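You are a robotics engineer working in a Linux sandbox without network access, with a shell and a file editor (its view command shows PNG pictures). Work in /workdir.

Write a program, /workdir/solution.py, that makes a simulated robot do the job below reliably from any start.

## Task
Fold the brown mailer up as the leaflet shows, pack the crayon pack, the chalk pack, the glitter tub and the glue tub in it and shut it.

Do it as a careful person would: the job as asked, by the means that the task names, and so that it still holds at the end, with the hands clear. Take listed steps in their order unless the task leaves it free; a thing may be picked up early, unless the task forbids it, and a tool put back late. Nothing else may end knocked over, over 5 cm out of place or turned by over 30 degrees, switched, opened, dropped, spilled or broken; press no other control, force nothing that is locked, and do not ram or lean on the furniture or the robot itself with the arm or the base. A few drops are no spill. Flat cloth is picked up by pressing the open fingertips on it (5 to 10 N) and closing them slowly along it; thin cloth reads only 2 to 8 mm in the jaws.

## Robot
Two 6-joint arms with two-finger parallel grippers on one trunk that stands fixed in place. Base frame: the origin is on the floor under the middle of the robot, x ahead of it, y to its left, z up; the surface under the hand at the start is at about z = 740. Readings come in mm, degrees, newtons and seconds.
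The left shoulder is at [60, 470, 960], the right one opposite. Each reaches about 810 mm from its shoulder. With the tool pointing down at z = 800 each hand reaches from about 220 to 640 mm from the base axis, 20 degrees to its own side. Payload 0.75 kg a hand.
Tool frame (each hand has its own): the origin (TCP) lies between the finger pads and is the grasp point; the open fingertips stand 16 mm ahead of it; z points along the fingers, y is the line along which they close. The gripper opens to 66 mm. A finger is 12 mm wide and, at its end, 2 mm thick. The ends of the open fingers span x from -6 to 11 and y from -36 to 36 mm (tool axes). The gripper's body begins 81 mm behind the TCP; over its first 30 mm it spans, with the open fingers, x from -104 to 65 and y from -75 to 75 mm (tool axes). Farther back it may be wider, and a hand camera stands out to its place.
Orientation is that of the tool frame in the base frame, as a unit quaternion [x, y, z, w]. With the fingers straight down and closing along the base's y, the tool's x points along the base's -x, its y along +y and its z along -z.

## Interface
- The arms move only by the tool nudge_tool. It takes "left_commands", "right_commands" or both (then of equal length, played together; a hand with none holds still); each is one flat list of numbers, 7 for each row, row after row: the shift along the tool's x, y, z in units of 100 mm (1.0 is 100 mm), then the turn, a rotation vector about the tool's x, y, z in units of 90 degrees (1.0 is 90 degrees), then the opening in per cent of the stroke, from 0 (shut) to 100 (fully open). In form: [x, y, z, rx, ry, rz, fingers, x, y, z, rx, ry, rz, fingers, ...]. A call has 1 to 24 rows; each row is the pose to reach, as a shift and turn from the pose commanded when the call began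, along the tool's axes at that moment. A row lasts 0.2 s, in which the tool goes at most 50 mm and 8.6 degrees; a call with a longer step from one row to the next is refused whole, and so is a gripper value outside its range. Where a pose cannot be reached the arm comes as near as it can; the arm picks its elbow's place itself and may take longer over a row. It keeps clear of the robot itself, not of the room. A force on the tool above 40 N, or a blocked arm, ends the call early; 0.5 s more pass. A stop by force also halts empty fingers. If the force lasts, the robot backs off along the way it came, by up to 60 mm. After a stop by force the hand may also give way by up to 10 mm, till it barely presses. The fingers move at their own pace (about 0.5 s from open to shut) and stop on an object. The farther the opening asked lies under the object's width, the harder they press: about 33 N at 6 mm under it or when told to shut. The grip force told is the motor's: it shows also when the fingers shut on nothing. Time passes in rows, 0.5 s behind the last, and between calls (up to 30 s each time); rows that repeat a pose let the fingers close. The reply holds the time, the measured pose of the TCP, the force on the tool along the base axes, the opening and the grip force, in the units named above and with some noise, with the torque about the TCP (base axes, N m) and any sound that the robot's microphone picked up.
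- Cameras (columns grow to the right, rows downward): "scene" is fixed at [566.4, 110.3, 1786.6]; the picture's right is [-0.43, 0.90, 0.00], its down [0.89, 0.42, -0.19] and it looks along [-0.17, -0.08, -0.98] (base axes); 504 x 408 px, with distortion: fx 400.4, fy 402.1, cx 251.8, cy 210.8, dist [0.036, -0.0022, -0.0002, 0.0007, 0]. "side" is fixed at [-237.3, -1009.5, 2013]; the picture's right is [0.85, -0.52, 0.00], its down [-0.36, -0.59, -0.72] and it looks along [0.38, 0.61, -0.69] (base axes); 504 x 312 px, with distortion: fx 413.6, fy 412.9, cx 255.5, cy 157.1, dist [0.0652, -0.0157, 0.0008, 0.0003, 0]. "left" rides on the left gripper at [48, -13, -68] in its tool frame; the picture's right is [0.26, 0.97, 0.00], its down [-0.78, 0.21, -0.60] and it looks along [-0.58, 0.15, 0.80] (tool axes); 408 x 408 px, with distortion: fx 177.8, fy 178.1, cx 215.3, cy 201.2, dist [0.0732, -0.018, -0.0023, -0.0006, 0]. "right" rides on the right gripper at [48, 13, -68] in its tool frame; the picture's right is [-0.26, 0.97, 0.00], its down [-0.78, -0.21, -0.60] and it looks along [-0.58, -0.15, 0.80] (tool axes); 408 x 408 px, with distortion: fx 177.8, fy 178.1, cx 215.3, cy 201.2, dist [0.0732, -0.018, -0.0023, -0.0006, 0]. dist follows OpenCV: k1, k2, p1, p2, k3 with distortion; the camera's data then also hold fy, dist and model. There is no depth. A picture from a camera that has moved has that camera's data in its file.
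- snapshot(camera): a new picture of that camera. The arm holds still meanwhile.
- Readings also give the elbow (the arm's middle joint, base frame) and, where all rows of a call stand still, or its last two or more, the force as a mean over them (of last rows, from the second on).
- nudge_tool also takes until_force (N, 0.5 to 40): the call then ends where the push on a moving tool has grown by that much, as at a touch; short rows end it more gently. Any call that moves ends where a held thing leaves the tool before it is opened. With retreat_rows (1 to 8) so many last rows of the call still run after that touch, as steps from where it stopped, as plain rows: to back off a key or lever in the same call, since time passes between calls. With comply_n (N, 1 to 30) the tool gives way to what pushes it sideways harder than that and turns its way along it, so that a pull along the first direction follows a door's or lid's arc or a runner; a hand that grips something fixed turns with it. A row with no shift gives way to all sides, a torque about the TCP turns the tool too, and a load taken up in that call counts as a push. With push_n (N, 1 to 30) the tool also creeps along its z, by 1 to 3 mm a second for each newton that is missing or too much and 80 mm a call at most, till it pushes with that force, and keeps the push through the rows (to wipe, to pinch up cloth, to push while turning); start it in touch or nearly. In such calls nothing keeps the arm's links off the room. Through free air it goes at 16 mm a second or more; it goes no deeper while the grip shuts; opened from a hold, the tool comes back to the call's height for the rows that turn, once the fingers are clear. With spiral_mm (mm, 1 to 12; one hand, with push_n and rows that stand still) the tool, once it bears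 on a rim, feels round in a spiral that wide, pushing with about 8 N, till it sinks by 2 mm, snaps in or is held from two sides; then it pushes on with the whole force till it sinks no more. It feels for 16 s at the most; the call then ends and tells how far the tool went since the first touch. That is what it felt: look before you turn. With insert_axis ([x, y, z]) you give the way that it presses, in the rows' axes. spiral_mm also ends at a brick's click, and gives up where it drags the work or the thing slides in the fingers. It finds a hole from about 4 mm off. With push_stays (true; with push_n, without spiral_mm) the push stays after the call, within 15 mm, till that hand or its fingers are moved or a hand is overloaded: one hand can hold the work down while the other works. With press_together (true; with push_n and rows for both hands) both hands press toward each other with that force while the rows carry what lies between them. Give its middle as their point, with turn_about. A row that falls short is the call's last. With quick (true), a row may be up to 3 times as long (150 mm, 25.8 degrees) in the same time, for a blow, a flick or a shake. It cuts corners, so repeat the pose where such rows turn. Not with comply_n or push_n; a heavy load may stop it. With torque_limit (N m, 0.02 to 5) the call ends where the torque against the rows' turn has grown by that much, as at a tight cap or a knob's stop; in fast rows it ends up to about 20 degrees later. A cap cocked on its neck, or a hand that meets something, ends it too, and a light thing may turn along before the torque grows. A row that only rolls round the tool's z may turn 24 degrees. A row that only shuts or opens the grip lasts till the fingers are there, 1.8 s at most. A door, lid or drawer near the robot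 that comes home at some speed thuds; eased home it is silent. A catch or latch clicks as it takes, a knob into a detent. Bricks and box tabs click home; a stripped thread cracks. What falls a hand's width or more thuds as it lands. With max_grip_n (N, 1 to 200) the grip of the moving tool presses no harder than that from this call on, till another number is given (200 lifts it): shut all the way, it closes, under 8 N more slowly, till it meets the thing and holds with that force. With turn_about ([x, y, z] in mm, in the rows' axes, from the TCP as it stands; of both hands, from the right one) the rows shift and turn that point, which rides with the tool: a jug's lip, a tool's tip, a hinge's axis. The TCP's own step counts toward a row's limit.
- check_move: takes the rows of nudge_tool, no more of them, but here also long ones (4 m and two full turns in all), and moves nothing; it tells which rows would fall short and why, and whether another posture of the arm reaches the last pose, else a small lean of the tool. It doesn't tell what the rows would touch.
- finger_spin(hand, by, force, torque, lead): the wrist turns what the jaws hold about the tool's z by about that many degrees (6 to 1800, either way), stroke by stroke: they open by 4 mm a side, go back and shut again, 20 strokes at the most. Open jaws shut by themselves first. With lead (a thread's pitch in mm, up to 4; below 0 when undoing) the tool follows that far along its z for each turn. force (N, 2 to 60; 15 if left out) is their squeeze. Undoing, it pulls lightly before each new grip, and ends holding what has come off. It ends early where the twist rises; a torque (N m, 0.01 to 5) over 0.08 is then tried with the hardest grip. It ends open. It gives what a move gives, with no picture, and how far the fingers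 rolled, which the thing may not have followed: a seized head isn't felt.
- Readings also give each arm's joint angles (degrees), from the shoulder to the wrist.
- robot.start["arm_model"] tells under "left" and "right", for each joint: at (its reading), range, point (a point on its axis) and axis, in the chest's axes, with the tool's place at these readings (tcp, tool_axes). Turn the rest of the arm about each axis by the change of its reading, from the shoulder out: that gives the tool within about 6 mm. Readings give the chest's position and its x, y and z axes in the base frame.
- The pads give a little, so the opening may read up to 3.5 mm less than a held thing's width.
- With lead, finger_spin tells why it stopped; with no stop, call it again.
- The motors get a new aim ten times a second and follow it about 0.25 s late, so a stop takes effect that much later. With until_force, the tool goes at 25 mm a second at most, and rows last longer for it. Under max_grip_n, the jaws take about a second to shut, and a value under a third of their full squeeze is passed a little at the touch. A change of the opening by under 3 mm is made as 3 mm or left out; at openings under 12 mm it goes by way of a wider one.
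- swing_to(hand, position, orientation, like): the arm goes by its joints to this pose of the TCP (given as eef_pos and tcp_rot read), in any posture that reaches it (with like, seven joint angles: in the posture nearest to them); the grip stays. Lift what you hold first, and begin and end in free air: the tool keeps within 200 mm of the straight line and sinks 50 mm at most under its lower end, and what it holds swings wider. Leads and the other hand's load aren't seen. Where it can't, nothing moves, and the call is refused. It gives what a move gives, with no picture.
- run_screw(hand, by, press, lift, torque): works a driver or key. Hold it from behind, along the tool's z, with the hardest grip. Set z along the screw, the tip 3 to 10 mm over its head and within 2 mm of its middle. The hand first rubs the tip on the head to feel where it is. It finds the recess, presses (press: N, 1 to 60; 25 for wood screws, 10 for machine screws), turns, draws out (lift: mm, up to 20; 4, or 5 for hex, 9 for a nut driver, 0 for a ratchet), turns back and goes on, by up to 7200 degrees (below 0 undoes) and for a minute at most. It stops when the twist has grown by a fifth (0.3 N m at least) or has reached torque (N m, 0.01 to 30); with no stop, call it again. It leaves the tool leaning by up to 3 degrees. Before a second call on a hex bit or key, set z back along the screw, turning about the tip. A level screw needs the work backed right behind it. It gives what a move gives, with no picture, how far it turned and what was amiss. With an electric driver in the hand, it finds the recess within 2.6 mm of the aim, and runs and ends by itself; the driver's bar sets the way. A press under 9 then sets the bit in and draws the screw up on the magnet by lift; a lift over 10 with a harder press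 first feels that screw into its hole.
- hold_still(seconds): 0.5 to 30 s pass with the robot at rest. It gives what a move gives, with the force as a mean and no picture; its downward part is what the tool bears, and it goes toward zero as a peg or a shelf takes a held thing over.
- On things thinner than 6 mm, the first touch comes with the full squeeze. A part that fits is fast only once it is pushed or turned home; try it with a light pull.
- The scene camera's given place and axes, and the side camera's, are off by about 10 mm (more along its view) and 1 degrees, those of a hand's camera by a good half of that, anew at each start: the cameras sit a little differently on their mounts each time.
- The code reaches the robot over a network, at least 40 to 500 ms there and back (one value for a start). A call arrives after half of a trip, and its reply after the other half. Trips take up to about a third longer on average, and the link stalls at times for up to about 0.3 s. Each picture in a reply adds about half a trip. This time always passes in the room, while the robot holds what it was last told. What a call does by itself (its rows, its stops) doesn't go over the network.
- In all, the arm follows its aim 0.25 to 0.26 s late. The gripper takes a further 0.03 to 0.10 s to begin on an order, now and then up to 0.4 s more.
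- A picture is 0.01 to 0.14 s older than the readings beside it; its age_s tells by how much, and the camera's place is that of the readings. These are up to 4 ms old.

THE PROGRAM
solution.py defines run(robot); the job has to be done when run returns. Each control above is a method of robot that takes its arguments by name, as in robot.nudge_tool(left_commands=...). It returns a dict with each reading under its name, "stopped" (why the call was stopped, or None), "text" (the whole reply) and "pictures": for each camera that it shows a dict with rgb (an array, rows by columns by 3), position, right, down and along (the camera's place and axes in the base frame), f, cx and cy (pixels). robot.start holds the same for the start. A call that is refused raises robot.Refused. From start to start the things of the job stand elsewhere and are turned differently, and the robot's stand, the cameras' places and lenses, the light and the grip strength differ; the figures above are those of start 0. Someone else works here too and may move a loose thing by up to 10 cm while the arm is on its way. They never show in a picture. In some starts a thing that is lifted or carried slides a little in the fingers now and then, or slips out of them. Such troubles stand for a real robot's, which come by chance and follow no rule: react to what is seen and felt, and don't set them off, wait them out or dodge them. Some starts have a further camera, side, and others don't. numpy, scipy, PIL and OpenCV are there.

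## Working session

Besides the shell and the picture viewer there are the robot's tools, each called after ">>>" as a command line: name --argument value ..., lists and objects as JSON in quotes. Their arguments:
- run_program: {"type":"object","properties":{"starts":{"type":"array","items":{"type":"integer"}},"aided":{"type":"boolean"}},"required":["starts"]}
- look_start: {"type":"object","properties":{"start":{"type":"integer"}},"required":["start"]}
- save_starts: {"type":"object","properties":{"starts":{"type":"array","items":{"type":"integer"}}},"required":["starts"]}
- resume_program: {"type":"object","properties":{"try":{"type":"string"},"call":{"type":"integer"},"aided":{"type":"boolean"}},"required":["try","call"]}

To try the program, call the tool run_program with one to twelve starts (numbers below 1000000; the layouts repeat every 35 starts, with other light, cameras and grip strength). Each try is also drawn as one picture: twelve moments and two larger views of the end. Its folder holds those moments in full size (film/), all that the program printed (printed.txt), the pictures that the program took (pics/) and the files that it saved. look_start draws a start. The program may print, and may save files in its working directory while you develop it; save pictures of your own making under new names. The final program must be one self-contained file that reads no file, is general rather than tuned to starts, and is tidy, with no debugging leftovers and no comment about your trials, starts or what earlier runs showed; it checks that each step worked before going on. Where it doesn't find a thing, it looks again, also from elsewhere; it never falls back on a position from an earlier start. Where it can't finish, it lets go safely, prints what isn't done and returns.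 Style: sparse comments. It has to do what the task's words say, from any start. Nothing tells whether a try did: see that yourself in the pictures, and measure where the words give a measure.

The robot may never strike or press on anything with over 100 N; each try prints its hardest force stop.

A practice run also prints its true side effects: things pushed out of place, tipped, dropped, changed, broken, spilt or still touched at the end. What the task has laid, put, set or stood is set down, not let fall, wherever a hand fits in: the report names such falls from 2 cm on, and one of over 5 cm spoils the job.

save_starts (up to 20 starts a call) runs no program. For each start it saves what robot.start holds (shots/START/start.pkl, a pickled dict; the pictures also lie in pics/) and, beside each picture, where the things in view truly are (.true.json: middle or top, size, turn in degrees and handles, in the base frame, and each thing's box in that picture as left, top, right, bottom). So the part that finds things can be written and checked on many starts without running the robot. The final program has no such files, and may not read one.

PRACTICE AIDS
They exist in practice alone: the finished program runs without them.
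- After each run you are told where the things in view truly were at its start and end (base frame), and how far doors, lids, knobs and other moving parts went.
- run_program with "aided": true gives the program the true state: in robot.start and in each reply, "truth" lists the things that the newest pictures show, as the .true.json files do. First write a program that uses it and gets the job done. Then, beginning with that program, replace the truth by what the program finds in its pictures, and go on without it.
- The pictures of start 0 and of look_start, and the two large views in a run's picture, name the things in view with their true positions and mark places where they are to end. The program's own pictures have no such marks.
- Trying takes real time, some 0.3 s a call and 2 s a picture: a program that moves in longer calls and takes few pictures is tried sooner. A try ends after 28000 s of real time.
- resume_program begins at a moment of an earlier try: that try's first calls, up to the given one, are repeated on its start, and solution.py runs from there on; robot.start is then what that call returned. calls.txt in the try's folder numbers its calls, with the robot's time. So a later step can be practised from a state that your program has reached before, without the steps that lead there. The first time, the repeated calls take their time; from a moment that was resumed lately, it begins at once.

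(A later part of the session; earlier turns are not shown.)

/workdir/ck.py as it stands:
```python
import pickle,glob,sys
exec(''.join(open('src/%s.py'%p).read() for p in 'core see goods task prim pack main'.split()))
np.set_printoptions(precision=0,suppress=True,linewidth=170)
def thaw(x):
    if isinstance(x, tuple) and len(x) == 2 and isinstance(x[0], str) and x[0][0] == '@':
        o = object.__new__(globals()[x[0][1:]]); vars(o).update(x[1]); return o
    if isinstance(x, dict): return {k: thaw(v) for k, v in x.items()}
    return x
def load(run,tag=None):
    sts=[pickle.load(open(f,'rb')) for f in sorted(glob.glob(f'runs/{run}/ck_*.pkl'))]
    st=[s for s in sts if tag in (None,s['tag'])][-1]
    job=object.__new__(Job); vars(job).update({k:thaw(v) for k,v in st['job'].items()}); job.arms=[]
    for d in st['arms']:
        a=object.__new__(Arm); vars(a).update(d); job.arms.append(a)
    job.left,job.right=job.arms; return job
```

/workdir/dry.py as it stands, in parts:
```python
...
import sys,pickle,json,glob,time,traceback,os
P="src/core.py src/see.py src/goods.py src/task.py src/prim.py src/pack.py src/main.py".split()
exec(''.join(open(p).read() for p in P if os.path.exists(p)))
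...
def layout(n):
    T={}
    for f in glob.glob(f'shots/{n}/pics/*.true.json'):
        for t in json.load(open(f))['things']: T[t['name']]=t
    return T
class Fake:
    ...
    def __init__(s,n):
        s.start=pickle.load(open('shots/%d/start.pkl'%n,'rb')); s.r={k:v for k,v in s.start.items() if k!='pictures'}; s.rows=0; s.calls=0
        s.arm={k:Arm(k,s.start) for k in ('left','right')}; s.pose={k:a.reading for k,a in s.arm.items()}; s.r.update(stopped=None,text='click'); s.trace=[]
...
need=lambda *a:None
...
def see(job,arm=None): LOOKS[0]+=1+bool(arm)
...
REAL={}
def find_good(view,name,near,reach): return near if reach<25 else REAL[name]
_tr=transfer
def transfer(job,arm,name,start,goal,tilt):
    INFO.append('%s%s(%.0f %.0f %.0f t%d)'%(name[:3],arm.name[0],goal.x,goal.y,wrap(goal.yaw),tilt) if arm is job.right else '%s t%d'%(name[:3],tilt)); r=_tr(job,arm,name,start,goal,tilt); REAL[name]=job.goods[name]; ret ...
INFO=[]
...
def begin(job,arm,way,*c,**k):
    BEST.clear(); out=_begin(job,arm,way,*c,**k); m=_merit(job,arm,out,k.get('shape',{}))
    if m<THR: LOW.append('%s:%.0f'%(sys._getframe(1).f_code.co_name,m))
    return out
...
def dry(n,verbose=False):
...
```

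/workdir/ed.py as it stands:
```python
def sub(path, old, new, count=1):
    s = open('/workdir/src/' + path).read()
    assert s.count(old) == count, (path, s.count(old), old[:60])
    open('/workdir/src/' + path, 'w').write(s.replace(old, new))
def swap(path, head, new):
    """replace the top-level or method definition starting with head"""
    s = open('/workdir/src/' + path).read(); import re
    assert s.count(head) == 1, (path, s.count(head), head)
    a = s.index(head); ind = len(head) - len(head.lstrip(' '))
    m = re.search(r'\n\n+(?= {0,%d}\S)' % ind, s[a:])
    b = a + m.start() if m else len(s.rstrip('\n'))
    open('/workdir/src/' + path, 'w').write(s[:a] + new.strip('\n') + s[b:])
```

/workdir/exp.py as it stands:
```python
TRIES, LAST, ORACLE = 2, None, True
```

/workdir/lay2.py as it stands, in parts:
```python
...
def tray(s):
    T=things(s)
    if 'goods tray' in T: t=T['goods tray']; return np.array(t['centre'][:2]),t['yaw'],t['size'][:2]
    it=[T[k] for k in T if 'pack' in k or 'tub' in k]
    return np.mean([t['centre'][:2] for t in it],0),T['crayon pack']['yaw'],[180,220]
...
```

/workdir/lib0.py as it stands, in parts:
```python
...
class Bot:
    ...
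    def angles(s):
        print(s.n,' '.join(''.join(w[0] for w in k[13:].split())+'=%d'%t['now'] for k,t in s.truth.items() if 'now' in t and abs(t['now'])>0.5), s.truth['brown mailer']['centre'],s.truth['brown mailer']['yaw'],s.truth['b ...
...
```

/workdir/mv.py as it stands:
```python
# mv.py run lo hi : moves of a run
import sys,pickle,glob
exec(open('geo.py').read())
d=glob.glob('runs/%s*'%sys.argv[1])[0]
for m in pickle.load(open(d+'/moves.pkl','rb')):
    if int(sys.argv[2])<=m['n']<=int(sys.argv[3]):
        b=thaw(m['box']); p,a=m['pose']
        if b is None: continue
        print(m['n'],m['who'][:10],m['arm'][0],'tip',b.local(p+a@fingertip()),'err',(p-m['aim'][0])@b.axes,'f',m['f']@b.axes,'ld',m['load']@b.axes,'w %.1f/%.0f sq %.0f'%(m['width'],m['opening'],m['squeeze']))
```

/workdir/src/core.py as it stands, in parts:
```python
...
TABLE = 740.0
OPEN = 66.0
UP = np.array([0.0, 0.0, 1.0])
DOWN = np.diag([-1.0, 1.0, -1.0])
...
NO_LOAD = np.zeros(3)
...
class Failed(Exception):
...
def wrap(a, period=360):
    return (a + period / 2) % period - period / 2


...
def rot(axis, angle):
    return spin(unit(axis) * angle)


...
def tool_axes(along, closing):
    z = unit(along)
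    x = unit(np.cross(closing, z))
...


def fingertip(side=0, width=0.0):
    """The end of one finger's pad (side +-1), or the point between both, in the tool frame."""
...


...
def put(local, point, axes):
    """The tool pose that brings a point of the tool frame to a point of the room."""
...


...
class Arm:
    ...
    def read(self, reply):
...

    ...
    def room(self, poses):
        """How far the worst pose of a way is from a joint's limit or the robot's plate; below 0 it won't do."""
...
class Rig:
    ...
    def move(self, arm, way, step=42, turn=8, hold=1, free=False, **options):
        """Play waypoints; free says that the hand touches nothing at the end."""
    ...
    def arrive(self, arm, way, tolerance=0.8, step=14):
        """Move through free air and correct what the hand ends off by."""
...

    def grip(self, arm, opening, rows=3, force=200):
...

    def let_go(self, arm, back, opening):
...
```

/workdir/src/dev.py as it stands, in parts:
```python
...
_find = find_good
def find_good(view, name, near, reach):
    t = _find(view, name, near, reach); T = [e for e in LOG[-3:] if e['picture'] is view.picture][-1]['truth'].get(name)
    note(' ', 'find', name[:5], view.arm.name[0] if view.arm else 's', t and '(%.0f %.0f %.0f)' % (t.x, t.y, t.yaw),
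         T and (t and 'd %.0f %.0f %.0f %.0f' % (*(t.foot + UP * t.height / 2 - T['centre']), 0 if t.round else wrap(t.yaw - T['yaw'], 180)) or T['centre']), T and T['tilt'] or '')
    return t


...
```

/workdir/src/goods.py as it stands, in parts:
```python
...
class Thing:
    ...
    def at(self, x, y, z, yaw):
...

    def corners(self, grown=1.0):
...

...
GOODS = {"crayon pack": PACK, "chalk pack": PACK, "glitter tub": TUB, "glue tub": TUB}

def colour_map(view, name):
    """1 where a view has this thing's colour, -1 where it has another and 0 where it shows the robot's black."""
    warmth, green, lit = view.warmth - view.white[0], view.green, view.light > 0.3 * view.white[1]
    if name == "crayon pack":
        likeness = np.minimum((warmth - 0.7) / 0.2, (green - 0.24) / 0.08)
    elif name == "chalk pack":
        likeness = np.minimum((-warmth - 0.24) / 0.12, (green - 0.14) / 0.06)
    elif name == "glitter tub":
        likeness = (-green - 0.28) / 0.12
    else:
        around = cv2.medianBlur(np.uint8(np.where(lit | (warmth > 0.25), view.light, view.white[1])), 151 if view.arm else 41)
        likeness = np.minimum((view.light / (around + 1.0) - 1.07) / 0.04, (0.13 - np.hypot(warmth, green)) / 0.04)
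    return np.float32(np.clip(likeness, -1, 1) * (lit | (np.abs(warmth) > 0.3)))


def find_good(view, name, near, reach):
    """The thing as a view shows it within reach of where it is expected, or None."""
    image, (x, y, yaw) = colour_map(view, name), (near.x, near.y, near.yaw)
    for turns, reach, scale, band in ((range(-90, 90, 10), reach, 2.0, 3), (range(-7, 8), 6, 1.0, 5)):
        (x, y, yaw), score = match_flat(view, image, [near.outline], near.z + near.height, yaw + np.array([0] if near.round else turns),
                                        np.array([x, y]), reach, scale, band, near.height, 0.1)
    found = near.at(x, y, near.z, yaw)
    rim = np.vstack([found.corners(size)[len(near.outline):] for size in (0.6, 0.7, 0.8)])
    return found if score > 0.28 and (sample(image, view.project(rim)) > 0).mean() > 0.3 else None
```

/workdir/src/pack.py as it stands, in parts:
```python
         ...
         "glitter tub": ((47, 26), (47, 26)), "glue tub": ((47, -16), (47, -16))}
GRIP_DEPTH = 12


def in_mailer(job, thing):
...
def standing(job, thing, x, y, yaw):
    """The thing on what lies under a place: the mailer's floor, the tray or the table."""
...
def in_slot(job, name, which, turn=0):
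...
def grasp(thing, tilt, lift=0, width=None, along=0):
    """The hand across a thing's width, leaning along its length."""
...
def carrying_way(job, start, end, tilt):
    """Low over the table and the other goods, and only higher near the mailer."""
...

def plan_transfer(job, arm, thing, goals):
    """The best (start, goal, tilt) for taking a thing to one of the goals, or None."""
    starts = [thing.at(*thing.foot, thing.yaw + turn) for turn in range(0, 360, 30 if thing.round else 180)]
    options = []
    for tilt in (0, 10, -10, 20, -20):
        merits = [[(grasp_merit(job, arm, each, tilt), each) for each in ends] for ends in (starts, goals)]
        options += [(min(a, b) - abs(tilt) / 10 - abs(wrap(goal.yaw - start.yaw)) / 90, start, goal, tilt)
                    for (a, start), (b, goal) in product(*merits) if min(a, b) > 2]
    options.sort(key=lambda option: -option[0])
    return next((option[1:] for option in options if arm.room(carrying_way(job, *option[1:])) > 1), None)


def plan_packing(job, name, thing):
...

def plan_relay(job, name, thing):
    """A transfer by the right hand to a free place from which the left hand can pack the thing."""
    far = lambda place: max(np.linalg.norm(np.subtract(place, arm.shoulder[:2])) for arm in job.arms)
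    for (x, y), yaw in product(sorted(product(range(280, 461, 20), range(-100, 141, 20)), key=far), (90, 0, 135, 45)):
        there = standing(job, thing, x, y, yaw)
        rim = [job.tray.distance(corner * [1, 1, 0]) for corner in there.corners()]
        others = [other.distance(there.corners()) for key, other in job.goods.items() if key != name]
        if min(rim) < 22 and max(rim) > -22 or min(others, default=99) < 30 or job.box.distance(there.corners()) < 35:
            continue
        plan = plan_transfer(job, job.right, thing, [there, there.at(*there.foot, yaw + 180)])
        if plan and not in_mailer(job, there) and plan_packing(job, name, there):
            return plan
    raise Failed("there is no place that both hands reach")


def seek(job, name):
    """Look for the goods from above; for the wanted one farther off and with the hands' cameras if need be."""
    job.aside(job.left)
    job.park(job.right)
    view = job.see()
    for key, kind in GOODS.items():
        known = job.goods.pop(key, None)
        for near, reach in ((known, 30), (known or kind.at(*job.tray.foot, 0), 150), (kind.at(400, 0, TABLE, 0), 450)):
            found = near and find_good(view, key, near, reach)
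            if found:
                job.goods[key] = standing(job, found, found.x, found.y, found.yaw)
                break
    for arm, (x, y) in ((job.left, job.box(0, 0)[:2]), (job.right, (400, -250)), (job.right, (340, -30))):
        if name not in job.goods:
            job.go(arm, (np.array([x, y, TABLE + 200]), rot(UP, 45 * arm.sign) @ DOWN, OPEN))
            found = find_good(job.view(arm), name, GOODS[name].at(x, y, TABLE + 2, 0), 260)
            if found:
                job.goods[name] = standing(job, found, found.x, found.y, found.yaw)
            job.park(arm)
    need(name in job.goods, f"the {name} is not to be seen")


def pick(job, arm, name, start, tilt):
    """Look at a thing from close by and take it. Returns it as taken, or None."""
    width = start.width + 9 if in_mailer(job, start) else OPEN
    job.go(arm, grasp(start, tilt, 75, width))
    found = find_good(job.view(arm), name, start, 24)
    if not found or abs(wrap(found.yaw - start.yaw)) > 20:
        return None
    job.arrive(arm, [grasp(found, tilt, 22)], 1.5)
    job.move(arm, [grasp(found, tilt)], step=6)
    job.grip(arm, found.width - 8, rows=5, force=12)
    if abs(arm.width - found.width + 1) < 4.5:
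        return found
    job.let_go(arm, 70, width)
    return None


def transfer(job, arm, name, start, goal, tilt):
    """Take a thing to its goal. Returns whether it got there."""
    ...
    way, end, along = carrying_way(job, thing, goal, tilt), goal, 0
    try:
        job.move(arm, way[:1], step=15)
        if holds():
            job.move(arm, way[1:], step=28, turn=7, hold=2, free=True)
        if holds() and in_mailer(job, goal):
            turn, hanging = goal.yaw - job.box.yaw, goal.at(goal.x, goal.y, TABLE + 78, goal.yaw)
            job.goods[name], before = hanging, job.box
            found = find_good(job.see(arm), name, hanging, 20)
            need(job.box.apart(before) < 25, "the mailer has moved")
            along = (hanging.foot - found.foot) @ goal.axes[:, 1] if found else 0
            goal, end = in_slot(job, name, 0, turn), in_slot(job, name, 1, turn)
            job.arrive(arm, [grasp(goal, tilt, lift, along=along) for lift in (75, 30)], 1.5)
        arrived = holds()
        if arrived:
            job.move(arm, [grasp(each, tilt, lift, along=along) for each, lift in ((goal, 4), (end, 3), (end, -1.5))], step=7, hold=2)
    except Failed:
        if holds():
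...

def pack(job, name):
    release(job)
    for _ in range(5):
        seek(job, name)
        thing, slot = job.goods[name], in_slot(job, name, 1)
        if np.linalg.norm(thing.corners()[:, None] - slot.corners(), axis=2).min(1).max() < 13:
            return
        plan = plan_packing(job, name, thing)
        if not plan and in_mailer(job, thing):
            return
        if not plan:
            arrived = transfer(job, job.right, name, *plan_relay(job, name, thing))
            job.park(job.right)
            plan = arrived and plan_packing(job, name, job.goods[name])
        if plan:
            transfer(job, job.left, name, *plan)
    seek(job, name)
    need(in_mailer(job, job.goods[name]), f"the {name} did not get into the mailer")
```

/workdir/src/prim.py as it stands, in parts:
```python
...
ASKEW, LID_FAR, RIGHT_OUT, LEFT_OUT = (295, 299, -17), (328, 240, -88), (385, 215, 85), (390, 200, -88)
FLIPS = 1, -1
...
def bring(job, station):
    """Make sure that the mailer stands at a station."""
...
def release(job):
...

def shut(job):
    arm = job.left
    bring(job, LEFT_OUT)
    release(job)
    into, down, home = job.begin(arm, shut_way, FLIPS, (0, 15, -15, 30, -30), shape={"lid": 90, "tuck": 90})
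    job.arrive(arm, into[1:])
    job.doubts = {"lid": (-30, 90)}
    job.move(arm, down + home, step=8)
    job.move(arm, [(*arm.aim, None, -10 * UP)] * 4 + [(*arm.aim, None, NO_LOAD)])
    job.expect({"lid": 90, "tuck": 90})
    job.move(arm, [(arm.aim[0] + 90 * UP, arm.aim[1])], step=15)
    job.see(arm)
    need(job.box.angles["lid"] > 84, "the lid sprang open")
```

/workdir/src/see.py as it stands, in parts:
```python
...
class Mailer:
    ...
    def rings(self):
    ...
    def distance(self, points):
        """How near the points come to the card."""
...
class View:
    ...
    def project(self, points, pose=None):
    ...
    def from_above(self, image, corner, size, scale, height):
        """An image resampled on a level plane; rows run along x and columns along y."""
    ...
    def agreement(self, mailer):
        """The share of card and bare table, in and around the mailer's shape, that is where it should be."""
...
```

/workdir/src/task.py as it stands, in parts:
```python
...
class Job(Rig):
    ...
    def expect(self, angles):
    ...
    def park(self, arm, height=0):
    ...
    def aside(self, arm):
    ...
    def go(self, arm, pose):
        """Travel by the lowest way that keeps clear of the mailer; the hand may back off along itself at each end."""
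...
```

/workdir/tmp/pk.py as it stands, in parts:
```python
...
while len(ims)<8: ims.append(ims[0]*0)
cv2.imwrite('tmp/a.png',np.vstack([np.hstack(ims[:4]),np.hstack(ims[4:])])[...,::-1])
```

```bash
cd /workdir; python3 - <<'E'
exec(open('/workdir/ed.py').read())
sub('goods.py','''def colour_map(view, name):''','''def colour_map(view, name, on_card):''')
sub('goods.py','''        around = cv2.medianBlur(np.uint8(np.where(lit | (warmth > 0.25), view.light, view.white[1])), 151 if view.arm else 41)
''','''        around = cv2.medianBlur(np.uint8(np.where(lit | (warmth > 0.25), view.light, view.white[1])), 151 if view.arm else 41)
        around = 0.45 * view.white[1] if on_card else around
''')
sub('goods.py','def find_good(view, name, near, reach):','def find_good(view, name, near, reach, on_card=False):')
sub('goods.py','colour_map(view, name), (near','colour_map(view, name, on_card), (near')
sub('goods.py','score > 0.28 and','score > (0.52 if near.round else 0.28) and')
sub('dev.py','def find_good(view, name, near, reach):\n    t = _find(view, name, near, reach)','def find_good(view, name, near, reach, *a):\n    t = _find(view, name, near, reach, *a)')
swap('pack.py','def seek(','''
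def seek(job, name):
    """Look for the goods from above; for the wanted one farther off and with the hands' cameras if need be."""
    job.aside(job.left)
    job.park(job.right)
    view, keys = job.see(), list(GOODS)
    job.goods.update({key: in_slot(job, key, 1) for key in keys[:keys.index(name)]})
    for key in keys[keys.index(name):]:
        known, kind = job.goods.pop(key, None), GOODS[key]
        for near, reach in ((known, 30), (known or kind.at(*job.tray.foot, 0), 150), (kind.at(400, 0, TABLE, 0), 450)):
            found = near and find_good(view, key, near, reach)
            if found:
                job.goods[key] = standing(job, found, found.x, found.y, found.yaw)
                break
    for arm, (x, y), reach in ((job.left, job.box(0, 0)[:2], 85), (job.right, (400, -250), 260), (job.right, (340, -30), 260)):
        if name not in job.goods:
            job.go(arm, (np.array([x, y, TABLE + 200]), rot(UP, 45 * arm.sign) @ DOWN, OPEN))
            found = find_good(job.view(arm), name, GOODS[name].at(x, y, TABLE + 2, 0), reach, arm is job.left)
            if found:
                job.goods[name] = standing(job, found, found.x, found.y, found.yaw)
            job.park(arm)
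    need(name in job.goods, f"the {name} is not to be seen")
''')
swap('pack.py','def pick(','''
def pick(job, arm, name, start, tilt):
    """Look at a thing from close by and take it. Returns it as taken, or None."""
    inside = in_mailer(job, start)
    width = start.width + 9 if inside else OPEN
    job.go(arm, grasp(start, tilt, 75, width))
    found = find_good(job.view(arm), name, start, 24, inside)
    if not found or abs(wrap(found.yaw - start.yaw)) > 20 or arm.room([grasp(found, tilt, lift) for lift in (0, 40)]) < 0:
        return None
    job.arrive(arm, [grasp(found, tilt, 22)], 1.5)
    job.move(arm, [grasp(found, tilt)], step=6)
    job.grip(arm, found.width - 8, rows=5, force=12)
    if abs(arm.width - found.width + 1) < 4.5:
        return found
    job.let_go(arm, 70, width)
    return None
''')
sub('pack.py','''            found = find_good(job.see(arm), name, hanging, 20)
''','''            view = job.see(arm)
            found = not thing.round and find_good(view, name, hanging, 20)
''')
swap('pack.py','def pack(','''
def packed(job, name, thing):
    return thing and np.linalg.norm(thing.corners()[:, None] - in_slot(job, name, 1).corners(), axis=2).min(1).max() < 14


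def pack(job, name):
    release(job)
    for _ in range(5):
        seek(job, name)
        thing = job.goods[name]
        plan = not packed(job, name, thing) and plan_packing(job, name, thing)
        if not plan and in_mailer(job, thing):
            return
        if not plan:
            arrived = transfer(job, job.right, name, *plan_relay(job, name, thing))
            job.park(job.right)
            plan = arrived and plan_packing(job, name, job.goods[name])
        if plan and transfer(job, job.left, name, *plan):
            if packed(job, name, find_good(job.view(job.left), name, job.goods[name], 20, True)):
                return
    seek(job, name)
    need(in_mailer(job, job.goods[name]), f"the {name} did not get into the mailer")
''')
sub('pack.py','if arm.room(carrying_way(job, *option[1:])) > 1), None)','if arm.room(carrying_way(job, *option[1:])) > 3), None)')
E
sed -i 's/def find_good(view,name,near,reach): return/def find_good(view,name,near,reach,*a): return/' dry.py; sed -n '70,$p' dry.py; time python3 dry.py pack 27 14 33 17 26 0 2>&1 | cut -c1-250
```

```text
        try: step(job)
        except Failed as e: out.append('FAIL %s: %s %s'%(name,e,[f.name for f in traceback.extract_tb(sys.exc_info()[2])][1:])); break
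        tr=TRACE[k0:]
        if tr and not job.goods:
            pts=np.vstack([hand_points([(p,a)],w) for k,p,a,w in tr if p[2]<850] or [np.zeros((1,3))])
            g=min(t.distance(pts) for t in goods+[job.tray])
            if g<8: out.append('%s y%.0f: goods %.0f'%(name[-14:],job.box.y,g))
        if verbose: print('%-30s %4.0fs cpu %.1f'%(name,(robot.rows-r0)*.2,time.time()-t0),'box %.0f %.0f %.0f'%(job.box.x,job.box.y,job.box.yaw))
    print(n,'t %.0f calls %d looks %d'%(robot.rows*.2,robot.calls,LOOKS[0]),LOW,out,*INFO)
    return job
if 'pack' in sys.argv:
    sys.argv.remove('pack'); FIRST=-5
    def setup(job):
        a=dict.fromkeys(NAMES,90.); a.update({'floor':0,'lid':-27,'tuck':70,('wing',1):95,('wing',-1):95}); job.box=job.kept_clear(Mailer(*LEFT_OUT,a))
if __name__=='__main__':
    ns=list(map(int,sys.argv[1:])) or range(35)
    for n in ns: dry(n,len(ns)==1)
27 t 268 calls 103 looks 16 [] [] crar(280 0 -90 t0) cra t10 char(280 0 -90 t0) cha t10 glir(280 0 -90 t0) gli t20 glur(280 0 -90 t0) glu t0
14 t 13 calls 5 looks 1 [] ["FAIL packing the crayon pack: there is no place that both hands reach ['pack', 'plan_relay']"]
33 t 266 calls 104 looks 16 [] [] crar(280 0 90 t10) cra t10 char(280 0 90 t20) cha t10 glir(280 0 90 t0) gli t20 glur(280 0 90 t-10) glu t0
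17 t 207 calls 82 looks 16 [] [] cra t0 char(280 0 0 t20) cha t10 gli t20 glur(280 0 90 t0) glu t0
26 t 233 calls 92 looks 16 [] [] cra t0 char(320 -40 90 t0) cha t0 glir(300 -40 90 t0) gli t10 glur(300 -40 90 t0) glu t0
0 t 264 calls 103 looks 16 [] [] crar(280 0 90 t0) cra t10 char(280 0 90 t0) cha t10 glir(280 0 -90 t0) gli t20 glur(280 0 -90 t0) glu t0
real	0m22.428s
user	0m22.558s
sys	0m0.060s
```

```bash
cd /workdir; cat > tmp/l14.py <<'E'
import sys; sys.argv=['x','pack']; __name__='m'
exec(open('dry.py').read())
ims=[]
for n in range(35):
    T=layout(n); st=pickle.load(open(f'shots/{n}/start.pkl','rb')); v=View(st['pictures']['scene'])
    im=np.stack([v.from_above(np.ascontiguousarray(v.rgb[...,c]),(100,-500),(130,220),5,740) for c in range(3)],-1)[::-1,::-1].copy()
    cv2.line(im,(0,130-28),(220,130-28),(255,0,0)); cv2.circle(im,(220-100,130-36),2,(0,255,0)); cv2.putText(im,str(n),(2,12),0,.45,(255,255,0)); ims.append(im)
cv2.imwrite('tmp/a.png',np.vstack([np.hstack(ims[i:i+7]) for i in range(0,35,7)])[...,::-1])
job=dry(14); print(job.tray.foot,job.tray.yaw,job.box.x,job.box.y,{k:(t.foot,t.yaw) for k,t in job.goods.items()})
E
python3 tmp/l14.py
```

```text
14 t 13 calls 5 looks 1 [] ["FAIL packing the crayon pack: there is no place that both hands reach ['pack', 'plan_relay']"]
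[411. -75. 740.] -102.0 390 200 {'crayon pack': (array([460., -45., 744.]), -99.0), 'chalk pack': (array([ 443., -123.,  744.]), -104.0), 'glitter tub': (array([362., -24., 744.]), -102.0), 'glue tub': (array([ 346., -102.,  744.]), -102.0)}
```

View /workdir/tmp/a.png

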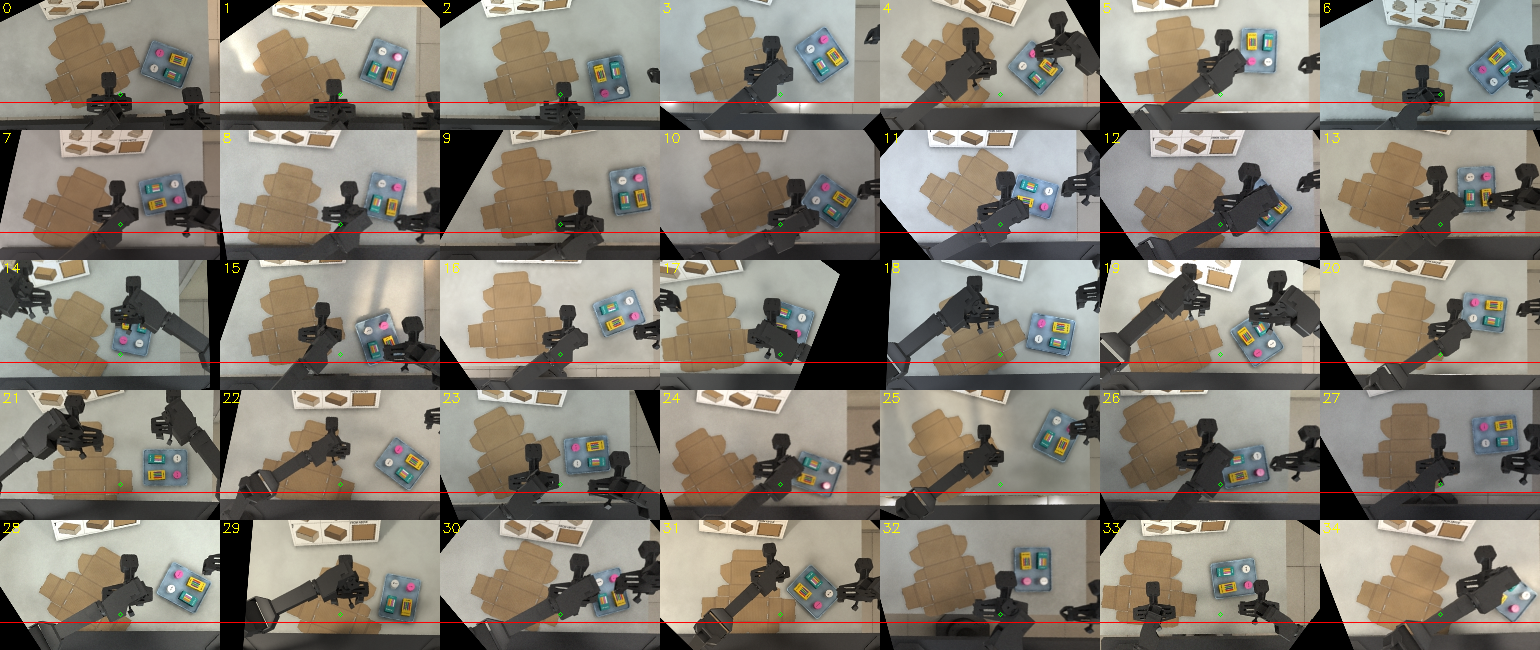

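```bash
cd /workdir; python3 - <<'E'
exec(open('/workdir/ed.py').read())
sub('pack.py','def plan_transfer(job, arm, thing, goals):','def plan_transfer(job, arm, thing, goals, tilts=(0, 10, -10, 20, -20)):')
sub('pack.py','    for tilt in (0, 10, -10, 20, -20):\n','    for tilt in tilts:\n')
swap('pack.py','def plan_relay(','''
def plan_relay(job, name, thing):
    """A hand, and its transfer of the thing to a free place from which the left hand can pack it."""
    far = lambda place: max(np.linalg.norm(np.subtract(place, arm.shoulder[:2])) for arm in job.arms)
    places = [standing(job, thing, *place, yaw) for place in sorted(product(range(290, 471, 20), range(-100, 441, 20)), key=far)
              for yaw in (90, 0, 135, 45)]
    for arm, tilts in ((job.right, (0, 10, -10, 20, -20)), (job.left, (30, -30, 38, -38))):
        for there in places:
            rim = [job.tray.distance(corner * [1, 1, 0]) for corner in there.corners()]
            others = [other.distance(there.corners()) for key, other in job.goods.items() if key != name]
            if min(rim) < 22 and max(rim) > -22 or min(others, default=99) < 30 or job.box.distance(there.corners()) < 35:
                continue
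            if np.linalg.norm(there.foot - arm.shoulder) < 720 and not in_mailer(job, there):
                plan = plan_transfer(job, arm, thing, [there, there.at(*there.foot, there.yaw + 180)], tilts)
                if plan and plan_packing(job, name, there):
                    return arm, plan
    raise Failed(f"the {name} cannot be brought into the left hand's reach")
''')
sub('pack.py','''            arrived = transfer(job, job.right, name, *plan_relay(job, name, thing))
''','''            arm, relay = plan_relay(job, name, thing)
            arrived = transfer(job, arm, name, *relay)
''')
E
sed -i "s/if arm is job.right else '%s t%d'/if not in_mailer(job,goal) else '%s t%d'/" dry.py; time python3 dry.py pack 14 | cut -c1-250;  time python3 dry.py pack 2>&1 | cut -c1-230 | sed 's/calls.*looks//'
```

```text
packing the crayon pack          46s cpu 2.1 box 390 200 -88
14 t 63 calls 27 looks 4 [] ["FAIL packing the chalk pack: the chalk pack cannot be brought into the left hand's reach ['pack', 'plan_relay']"] cral(290 340 -45 t-30) cra t0
0 t 264  16 [] [] crar(290 0 90 t0) cra t10 char(290 0 90 t0) cha t10 glir(290 0 -90 t0) gli t20 glur(290 0 -90 t0) glu t0
1 t 259  16 [] [] crar(290 0 90 t0) cra t10 char(290 0 90 t0) cha t10 glir(290 0 90 t0) gli t20 glur(290 0 90 t0) glu t0
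2 t 263  16 [] [] crar(290 0 -90 t0) cra t10 char(290 0 90 t0) cha t10 glir(290 0 -90 t0) gli t20 glur(290 0 90 t0) glu t0
3 t 263  16 [] [] crar(290 0 90 t0) cra t10 char(290 0 90 t0) cha t10 glir(290 0 -90 t0) gli t20 glur(290 0 -90 t0) glu t0
4 t 238  16 [] [] crar(290 0 90 t0) cra t10 char(290 0 90 t0) cha t10 glir(290 0 -90 t0) gli t20 glu t20
5 t 269  16 [] [] crar(290 0 -90 t0) cra t10 char(290 0 -90 t0) cha t10 glir(290 0 -90 t0) gli t20 glur(290 0 -90 t0) glu t0
6 t 268  16 [] [] crar(290 0 -90 t0) cra t10 char(290 0 -90 t0) cha t10 glir(290 0 -90 t0) gli t20 glur(290 0 -90 t0) glu t0
7 t 260  16 [] [] crar(290 0 90 t0) cra t10 char(290 0 90 t0) cha t10 glir(290 0 90 t0) gli t20 glur(290 0 90 t0) glu t0
8 t 259  16 [] [] crar(290 0 90 t0) cra t10 char(290 0 90 t0) cha t10 glir(290 0 90 t0) gli t20 glur(290 0 90 t0) glu t0
9 t 259  16 [] [] crar(290 0 90 t0) cra t10 char(290 0 90 t0) cha t10 glir(290 0 90 t0) gli t20 glur(290 0 90 t0) glu t0
10 t 262  16 [] [] crar(290 0 90 t0) cra t10 char(290 0 90 t0) cha t10 glir(290 0 -90 t0) gli t20 glur(290 0 -90 t0) glu t0
11 t 260  16 [] [] crar(290 0 90 t0) cra t10 char(290 0 90 t0) cha t10 glir(290 0 90 t0) gli t20 glur(290 0 90 t0) glu t0
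12 t 261  16 [] [] crar(290 0 90 t0) cra t10 char(290 0 90 t0) cha t10 glir(290 0 -90 t0) gli t20 glur(290 0 -90 t0) glu t0
13 t 259  16 [] [] crar(290 0 90 t0) cra t10 char(290 0 90 t0) cha t10 glir(290 0 90 t0) gli t20 glur(290 0 90 t0) glu t0
14 t 63  4 [] ["FAIL packing the chalk pack: the chalk pack cannot be brought into the left hand's reach ['pack', 'plan_relay']"] cral(290 340 -45 t-30) cra t0
15 t 262  16 [] [] crar(290 0 90 t0) cra t10 char(290 0 90 t0) cha t10 glir(290 0 -90 t0) gli t20 glur(290 0 -90 t0) glu t0
16 t 261  16 [] [] crar(290 0 90 t0) cra t10 char(290 0 90 t0) cha t10 glir(290 0 90 t0) gli t20 glur(290 0 90 t0) glu t0
17 t 207  16 [] [] cra t0 char(290 0 0 t20) cha t10 gli t20 glur(290 0 90 t0) glu t0
18 t 262  16 [] [] crar(290 0 90 t0) cra t10 char(290 0 90 t0) cha t10 glir(290 0 -90 t0) gli t20 glur(290 0 -90 t0) glu t0
19 t 258  16 [] [] crar(290 0 90 t0) cra t10 char(290 0 90 t0) cha t10 glir(290 0 90 t0) gli t20 glur(290 0 90 t0) glu t0
20 t 264  16 [] [] crar(290 0 90 t0) cra t10 char(290 0 90 t0) cha t10 glir(290 0 -90 t0) gli t20 glur(290 0 -90 t0) glu t0
21 t 259  16 [] [] crar(290 0 90 t0) cra t10 char(290 0 90 t0) cha t10 glir(290 0 90 t0) gli t20 glur(290 0 90 t0) glu t0
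22 t 262  16 [] [] crar(290 0 90 t0) cra t10 char(290 0 90 t0) cha t10 glir(290 0 -90 t0) gli t20 glur(290 0 -90 t0) glu t0
23 t 232  16 [] [] crar(290 0 135 t0) cra t0 char(290 0 135 t0) cha t0 glir(290 20 -90 t0) gli t20 glu t-20
24 t 258  16 [] [] crar(290 0 90 t0) cra t10 char(290 0 90 t0) cha t10 glir(290 0 90 t0) gli t20 glur(290 0 90 t0) glu t0
25 t 263  16 [] [] crar(290 0 90 t0) cra t10 char(290 0 90 t0) cha t10 glir(290 0 90 t0) gli t20 glur(290 0 -90 t0) glu t0
26 t 230  16 [] [] cra t0 char(330 -40 90 t0) cha t0 glir(290 -40 90 t0) gli t10 glur(290 -40 90 t0) glu t0
27 t 267  16 [] [] crar(290 0 -90 t0) cra t10 char(290 0 -90 t0) cha t10 glir(290 0 -90 t0) gli t20 glur(290 0 -90 t0) glu t0
28 t 264  16 [] [] crar(290 0 90 t0) cra t10 char(290 0 90 t0) cha t10 glir(290 0 -90 t0) gli t20 glur(290 0 -90 t0) glu t0
29 t 258  16 [] [] crar(290 0 90 t0) cra t10 char(290 0 90 t0) cha t10 glir(290 0 90 t0) gli t20 glur(290 0 90 t0) glu t0
30 t 263  16 [] [] crar(290 0 90 t0) cra t10 char(290 0 90 t0) cha t10 glir(290 0 -90 t0) gli t20 glur(290 0 -90 t0) glu t0
31 t 259  16 [] [] crar(290 0 90 t0) cra t10 char(290 0 90 t0) cha t10 glir(290 0 90 t0) gli t20 glur(290 0 90 t0) glu t0
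32 t 272  16 [] [] crar(290 0 -90 t-20) cra t10 char(290 0 -90 t0) cha t10 glir(290 0 -90 t0) gli t20 glur(290 0 -90 t0) glu t0
33 t 265  16 [] [] crar(290 0 90 t10) cra t10 char(290 0 90 t20) cha t10 glir(290 0 90 t0) gli t20 glur(290 0 90 t-10) glu t0
34 t 257  16 [] [] crar(290 0 90 t0) cra t10 char(290 0 90 t0) cha t10 glir(290 0 90 t0) gli t20 glur(290 0 90 t0) glu t0
real	0m9.181s
user	0m9.331s
sys	0m0.047s

real	3m8.425s
user	3m8.457s
sys	0m0.124s
```

```bash
cd /workdir; python3 - <<'E'
exec(open('/workdir/ed.py').read())
sub('pack.py','tilts=(0, 10, -10, 20, -20)):','tilts=UPRIGHT):')
sub('pack.py','GRIP_DEPTH = 12\n','GRIP_DEPTH = 12\nUPRIGHT, LEANING = (0, 10, -10, 20, -20), (30, -30, 38, -38)\n')
swap('pack.py','def plan_relay(','''
def free_places(job, name, thing):
    """Where a thing can be put down on the table or the tray, those between the arms first."""
    far = lambda place: max(np.linalg.norm(np.subtract(place[:2], arm.shoulder[:2])) for arm in job.arms)
    places = list(product(range(290, 471, 20), range(-100, 441, 20), (90, 0, 135, 45)))
    places += [(*(job.tray.foot + job.tray.axes @ [a, b, 0])[:2], job.tray.yaw) for a in (-40, 40) for b in (-44, 44)]
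    for place in sorted(places, key=far):
        there = standing(job, thing, *place)
        rim = [job.tray.distance(corner * [1, 1, 0]) for corner in there.corners()]
        others = [other.distance(there.corners()) for key, other in job.goods.items() if key != name]
        if (min(rim) > 22 or max(rim) < -22) and min(others, default=99) > 25 and not in_mailer(job, there):
            if job.box.distance(there.corners()) > 35:
                yield there


def plan_relay(job, name, thing):
    """A hand, and its transfer of the thing to a place that serves the left hand better."""
    packable = partial(plan_packing, job, name)
    graspable = lambda there: plan_transfer(job, job.left, there, [there], LEANING)
    for arm, tilts, serves in ((job.right, UPRIGHT, packable), (job.left, LEANING, packable), (job.right, UPRIGHT, graspable)):
        if plan_transfer(job, arm, thing, [thing], tilts):
            for there in free_places(job, name, thing):
                plan = plan_transfer(job, arm, thing, [there, there.at(*there.foot, there.yaw + 180)], tilts)
                if plan and serves(there):
                    return arm, plan
    raise Failed(f"the {name} cannot be brought into the left hand's reach")
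''')
E
time python3 dry.py pack 14 | cut -c1-250; python3 dry.py pack 26 17 23| cut -c1-250
```

```text
packing the crayon pack          46s cpu 7.5 box 390 200 -88
packing the chalk pack           58s cpu 1.6 box 390 200 -88
packing the glitter tub          33s cpu 0.7 box 390 200 -88
packing the glue tub             34s cpu 0.8 box 390 200 -88
shutting the lid                 22s cpu 0.4 box 390 200 -88
14 t 204 calls 80 looks 16 [] [] cral(290 340 -45 t-30) cra t0 char(430 -80 -135 t0) cha t20 gli t20 glu t20
26 t 230 calls 91 looks 16 [] [] cra t0 char(330 -40 90 t0) cha t0 glir(290 -40 90 t0) gli t10 glur(290 -40 90 t0) glu t0
17 t 207 calls 82 looks 16 [] [] cra t0 char(290 0 0 t20) cha t10 gli t20 glur(290 0 90 t0) glu t0
23 t 232 calls 91 looks 16 [] [] crar(290 0 135 t0) cra t0 char(290 0 135 t0) cha t0 glir(290 20 -90 t0) gli t20 glu t-20
real	0m11.455s
user	0m11.591s
sys	0m0.049s
```

```bash
cd /workdir; cat > tmp/sh.py <<'E'
exec(open('ck.py').read())
L={e['n']:e for e in pickle.load(open('runs/091_start27/log.pkl','rb'))}
def redo(job,ns,box,doubts):
    it=iter(ns)
    def view(arm=None):
        e=L[next(it)]; v=View(e['picture'],None,e['white']); v.pose=e['pose']; v.arm=arm; VS.append(v); return v
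    VS=[]; job.view=view; job.box=box; job.doubts=dict(doubts)
    job.see(job.left if len(ns)>1 else None); m=job.box; T=L[ns[-1]]['truth']
    print(ns,'%.0f %.0f %.1f z%.1f'%(m.x,m.y,m.yaw,m.z),T['brown mailer']['centre'],'lid %.0f tuck %.0f'%(m.angles['lid'],m.angles['tuck']),T['brown mailer lid']['now'],['%.2f'%v.agreement(m) for v in VS])
job=load('091_start27')
b=thaw(L[611]['box'])
for keep in (1,0):
  if not keep: job.goods={}
  for ns in ((611,612),(631,632),(618,),(633,634)):
    redo(job,ns,b,{'lid':(-30,90)}); redo(job,ns,b,{})
E
python3 tmp/sh.py; python3 mv.py 091_start27 600 612
```

```text
(611, 612) 395 204 -86.4 z743.1 [395.0, 204.0, 741.0] lid 84 tuck 90 91.0 ['0.98', '0.99']
(611, 612) 392 204 -86.4 z741.6 [395.0, 204.0, 741.0] lid 90 tuck 90 91.0 ['0.94', '0.99']
(631, 632) 396 207 -86.6 z741.6 [397.0, 205.0, 741.0] lid 83 tuck 90 91.4 ['1.00', '0.99']
(631, 632) 394 203 -86.6 z741.6 [397.0, 205.0, 741.0] lid 90 tuck 90 91.4 ['0.93', '0.99']
600 shut l tip [ -3.6 111.8 213.1] err [ 4.4 -1.2 -1.8] f [ -6.1 -10.   -1.8] ld [0. 0. 0.] w 38.0/38 sq 0
603 shut l tip [ -8.3  88.5 173.9] err [-0.3 -0.   2.3] f [10.1 18.3  4. ] ld [0. 0. 0.] w 38.0/38 sq 0
604 shut l tip [ -8.1  88.6 173.9] err [-0.2  0.   2.3] f [-2.2 -4.2  3.9] ld [0. 0. 0.] w 38.0/38 sq 0
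605 shut l tip [ -8.4  88.7 172.7] err [-0.4  0.1  1.1] f [ -7.1 -12.8   1.4] ld [0. 0. 0.] w 38.0/38 sq 0
606 shut l tip [ -8.4  88.7 171.9] err [-0.4  0.2  0.3] f [ -7.  -11.9   1.5] ld [0. 0. 0.] w 38.0/38 sq 0
608 shut l tip [-10.  -37.1  67. ] err [-1.9  0.4  0.7] f [ 7.9  8.1 -1.5] ld [0. 0. 0.] w 14.2/14 sq 0
609 shut l tip [-10.9 -37.9  63.9] err [-2.8 -0.4 -2.4] f [ 0.8  1.5 -6.5] ld [0. 0. 0.] w 14.0/14 sq 0
610 shut l tip [-11.1 -37.5 153.1] err [-3.   0.1 -3.2] f [ 1.1  1.4 -7. ] ld [0. 0. 0.] w 14.0/14 sq 0Traceback (most recent call last):
  File "/workdir/tmp/sh.py", line 15, in <module>
    redo(job,ns,b,{'lid':(-30,90)}); redo(job,ns,b,{})
    ~~~~^^^^^^^^^^^^^^^^^^^^^^^^^^^
  File "/workdir/tmp/sh.py", line 9, in redo
    print(ns,'%.0f %.0f %.1f z%.1f'%(m.x,m.y,m.yaw,m.z),T['brown mailer']['centre'],'lid %.0f tuck %.0f'%(m.angles['lid'],m.angles['tuck']),T['brown mailer lid']['now'],['%.2f'%v.agreement(m) for v in VS])
                                                                                                                                            ~^^^^^^^^^^^^^^^^^^^^
KeyError: 'brown mailer lid'
```

```bash
cd /workdir; cat >> tmp/sh.py <<'E'
E
sed -i 's/^for keep in.*/ims=[]\nfor keep in ():/' tmp/sh.py; cat >> tmp/sh.py <<'E'
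for n in (611,631):
  for lid in (90,83):
    e=L[n]; v=View(e['picture'],None,e['white']); v.pose=e['pose']; t=e['truth']['brown mailer']
    m=Mailer(*t['centre'][:2],t['yaw'],{**b.angles,'lid':lid},741)
    im=cv2.resize(v.rgb,None,fx=2,fy=2)
    for r in m.rings(): cv2.polylines(im,[np.int32(v.project(r)*2)],True,(0,255,0),1)
    ims.append(im[:560,300:800])
print({k:round(a) for k,a in b.angles.items()})
cv2.imwrite('tmp/a.png',np.hstack(ims[:3])[...,::-1])
E
python3 tmp/sh.py
```

```text
{'floor': 0, 'front': 90, 'back': 90, 'lid': 90, 'tuck': 90, ('outer', 1): 90, ('top', 1): 90, ('inner', 1): 90, ('front ear', 1): 90, ('back ear', 1): 90, ('wing', 1): 95, ('outer', -1): 90, ('top', -1): 90, ('inner', -1): 90, ('front ear', -1): 90, ('back ear', -1): 90, ('wing', -1): 98}
```

View /workdir/tmp/a.png

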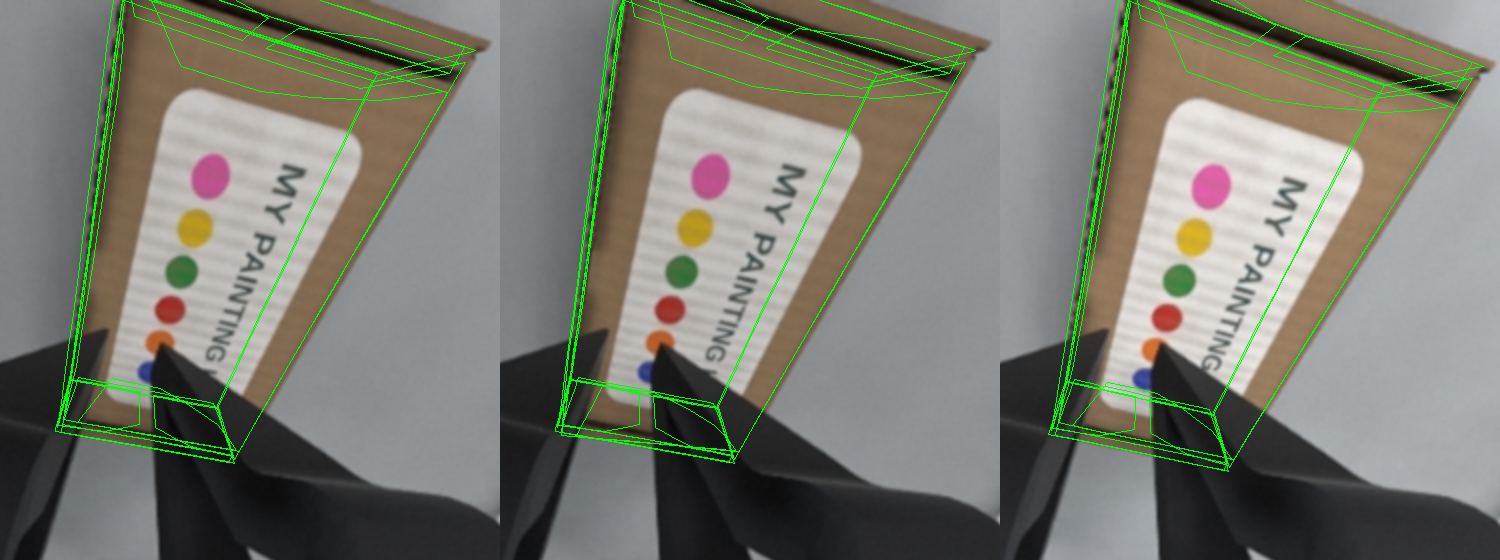

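```bash
cd /workdir; python3 - <<'E'
exec(open('/workdir/ed.py').read())
swap('prim.py','def shut(','''
def shut(job):
    arm = job.left
    bring(job, LEFT_OUT)
    release(job)
    if job.box.angles["lid"] < 72:
        into, down, home = job.begin(arm, shut_way, FLIPS, (0, 15, -15, 30, -30), shape={"lid": 90, "tuck": 90})
        job.arrive(arm, into[1:])
        job.doubts = {"lid": (-30, 90)}
        job.move(arm, down + home, step=8)
    else:
        at = lambda m, w: (*put(fingertip(), m(0, -35, w), tool_axes(-UP, m.v)), 14)
        job.move(arm, job.begin(arm, lambda m: [[at(m, 125)], [at(m, 66)]])[1], step=8)
    job.move(arm, [(*arm.aim, None, -10 * UP)] * 4 + [(*arm.aim, None, NO_LOAD)])
    job.move(arm, [(arm.aim[0] + 70 * UP, arm.aim[1])], step=15)
    job.expect({"lid": 90, "tuck": 90})
    job.go(arm, (job.box(-175, -20, 110), tool_axes(-UP, job.box.v), OPEN))
    job.doubts = {"lid": (20, 90)}
    job.see(arm)
    need(job.box.angles["lid"] > 84, "the lid sprang open")
''')
E
python3 dry.py pack 27 | tail -2 | cut -c1-100; printf 'TRIES, LAST, ORACLE = 3, None, True\n' > exp.py; ./mk.sh
```

```text
shutting the lid                 24s cpu 0.5 box 390 200 -88
27 t 269 calls 104 looks 16 [] [] crar(290 0 -90 t0) cra t10 char(290 0 -90 t0) cha t10 glir(290 0 -
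```

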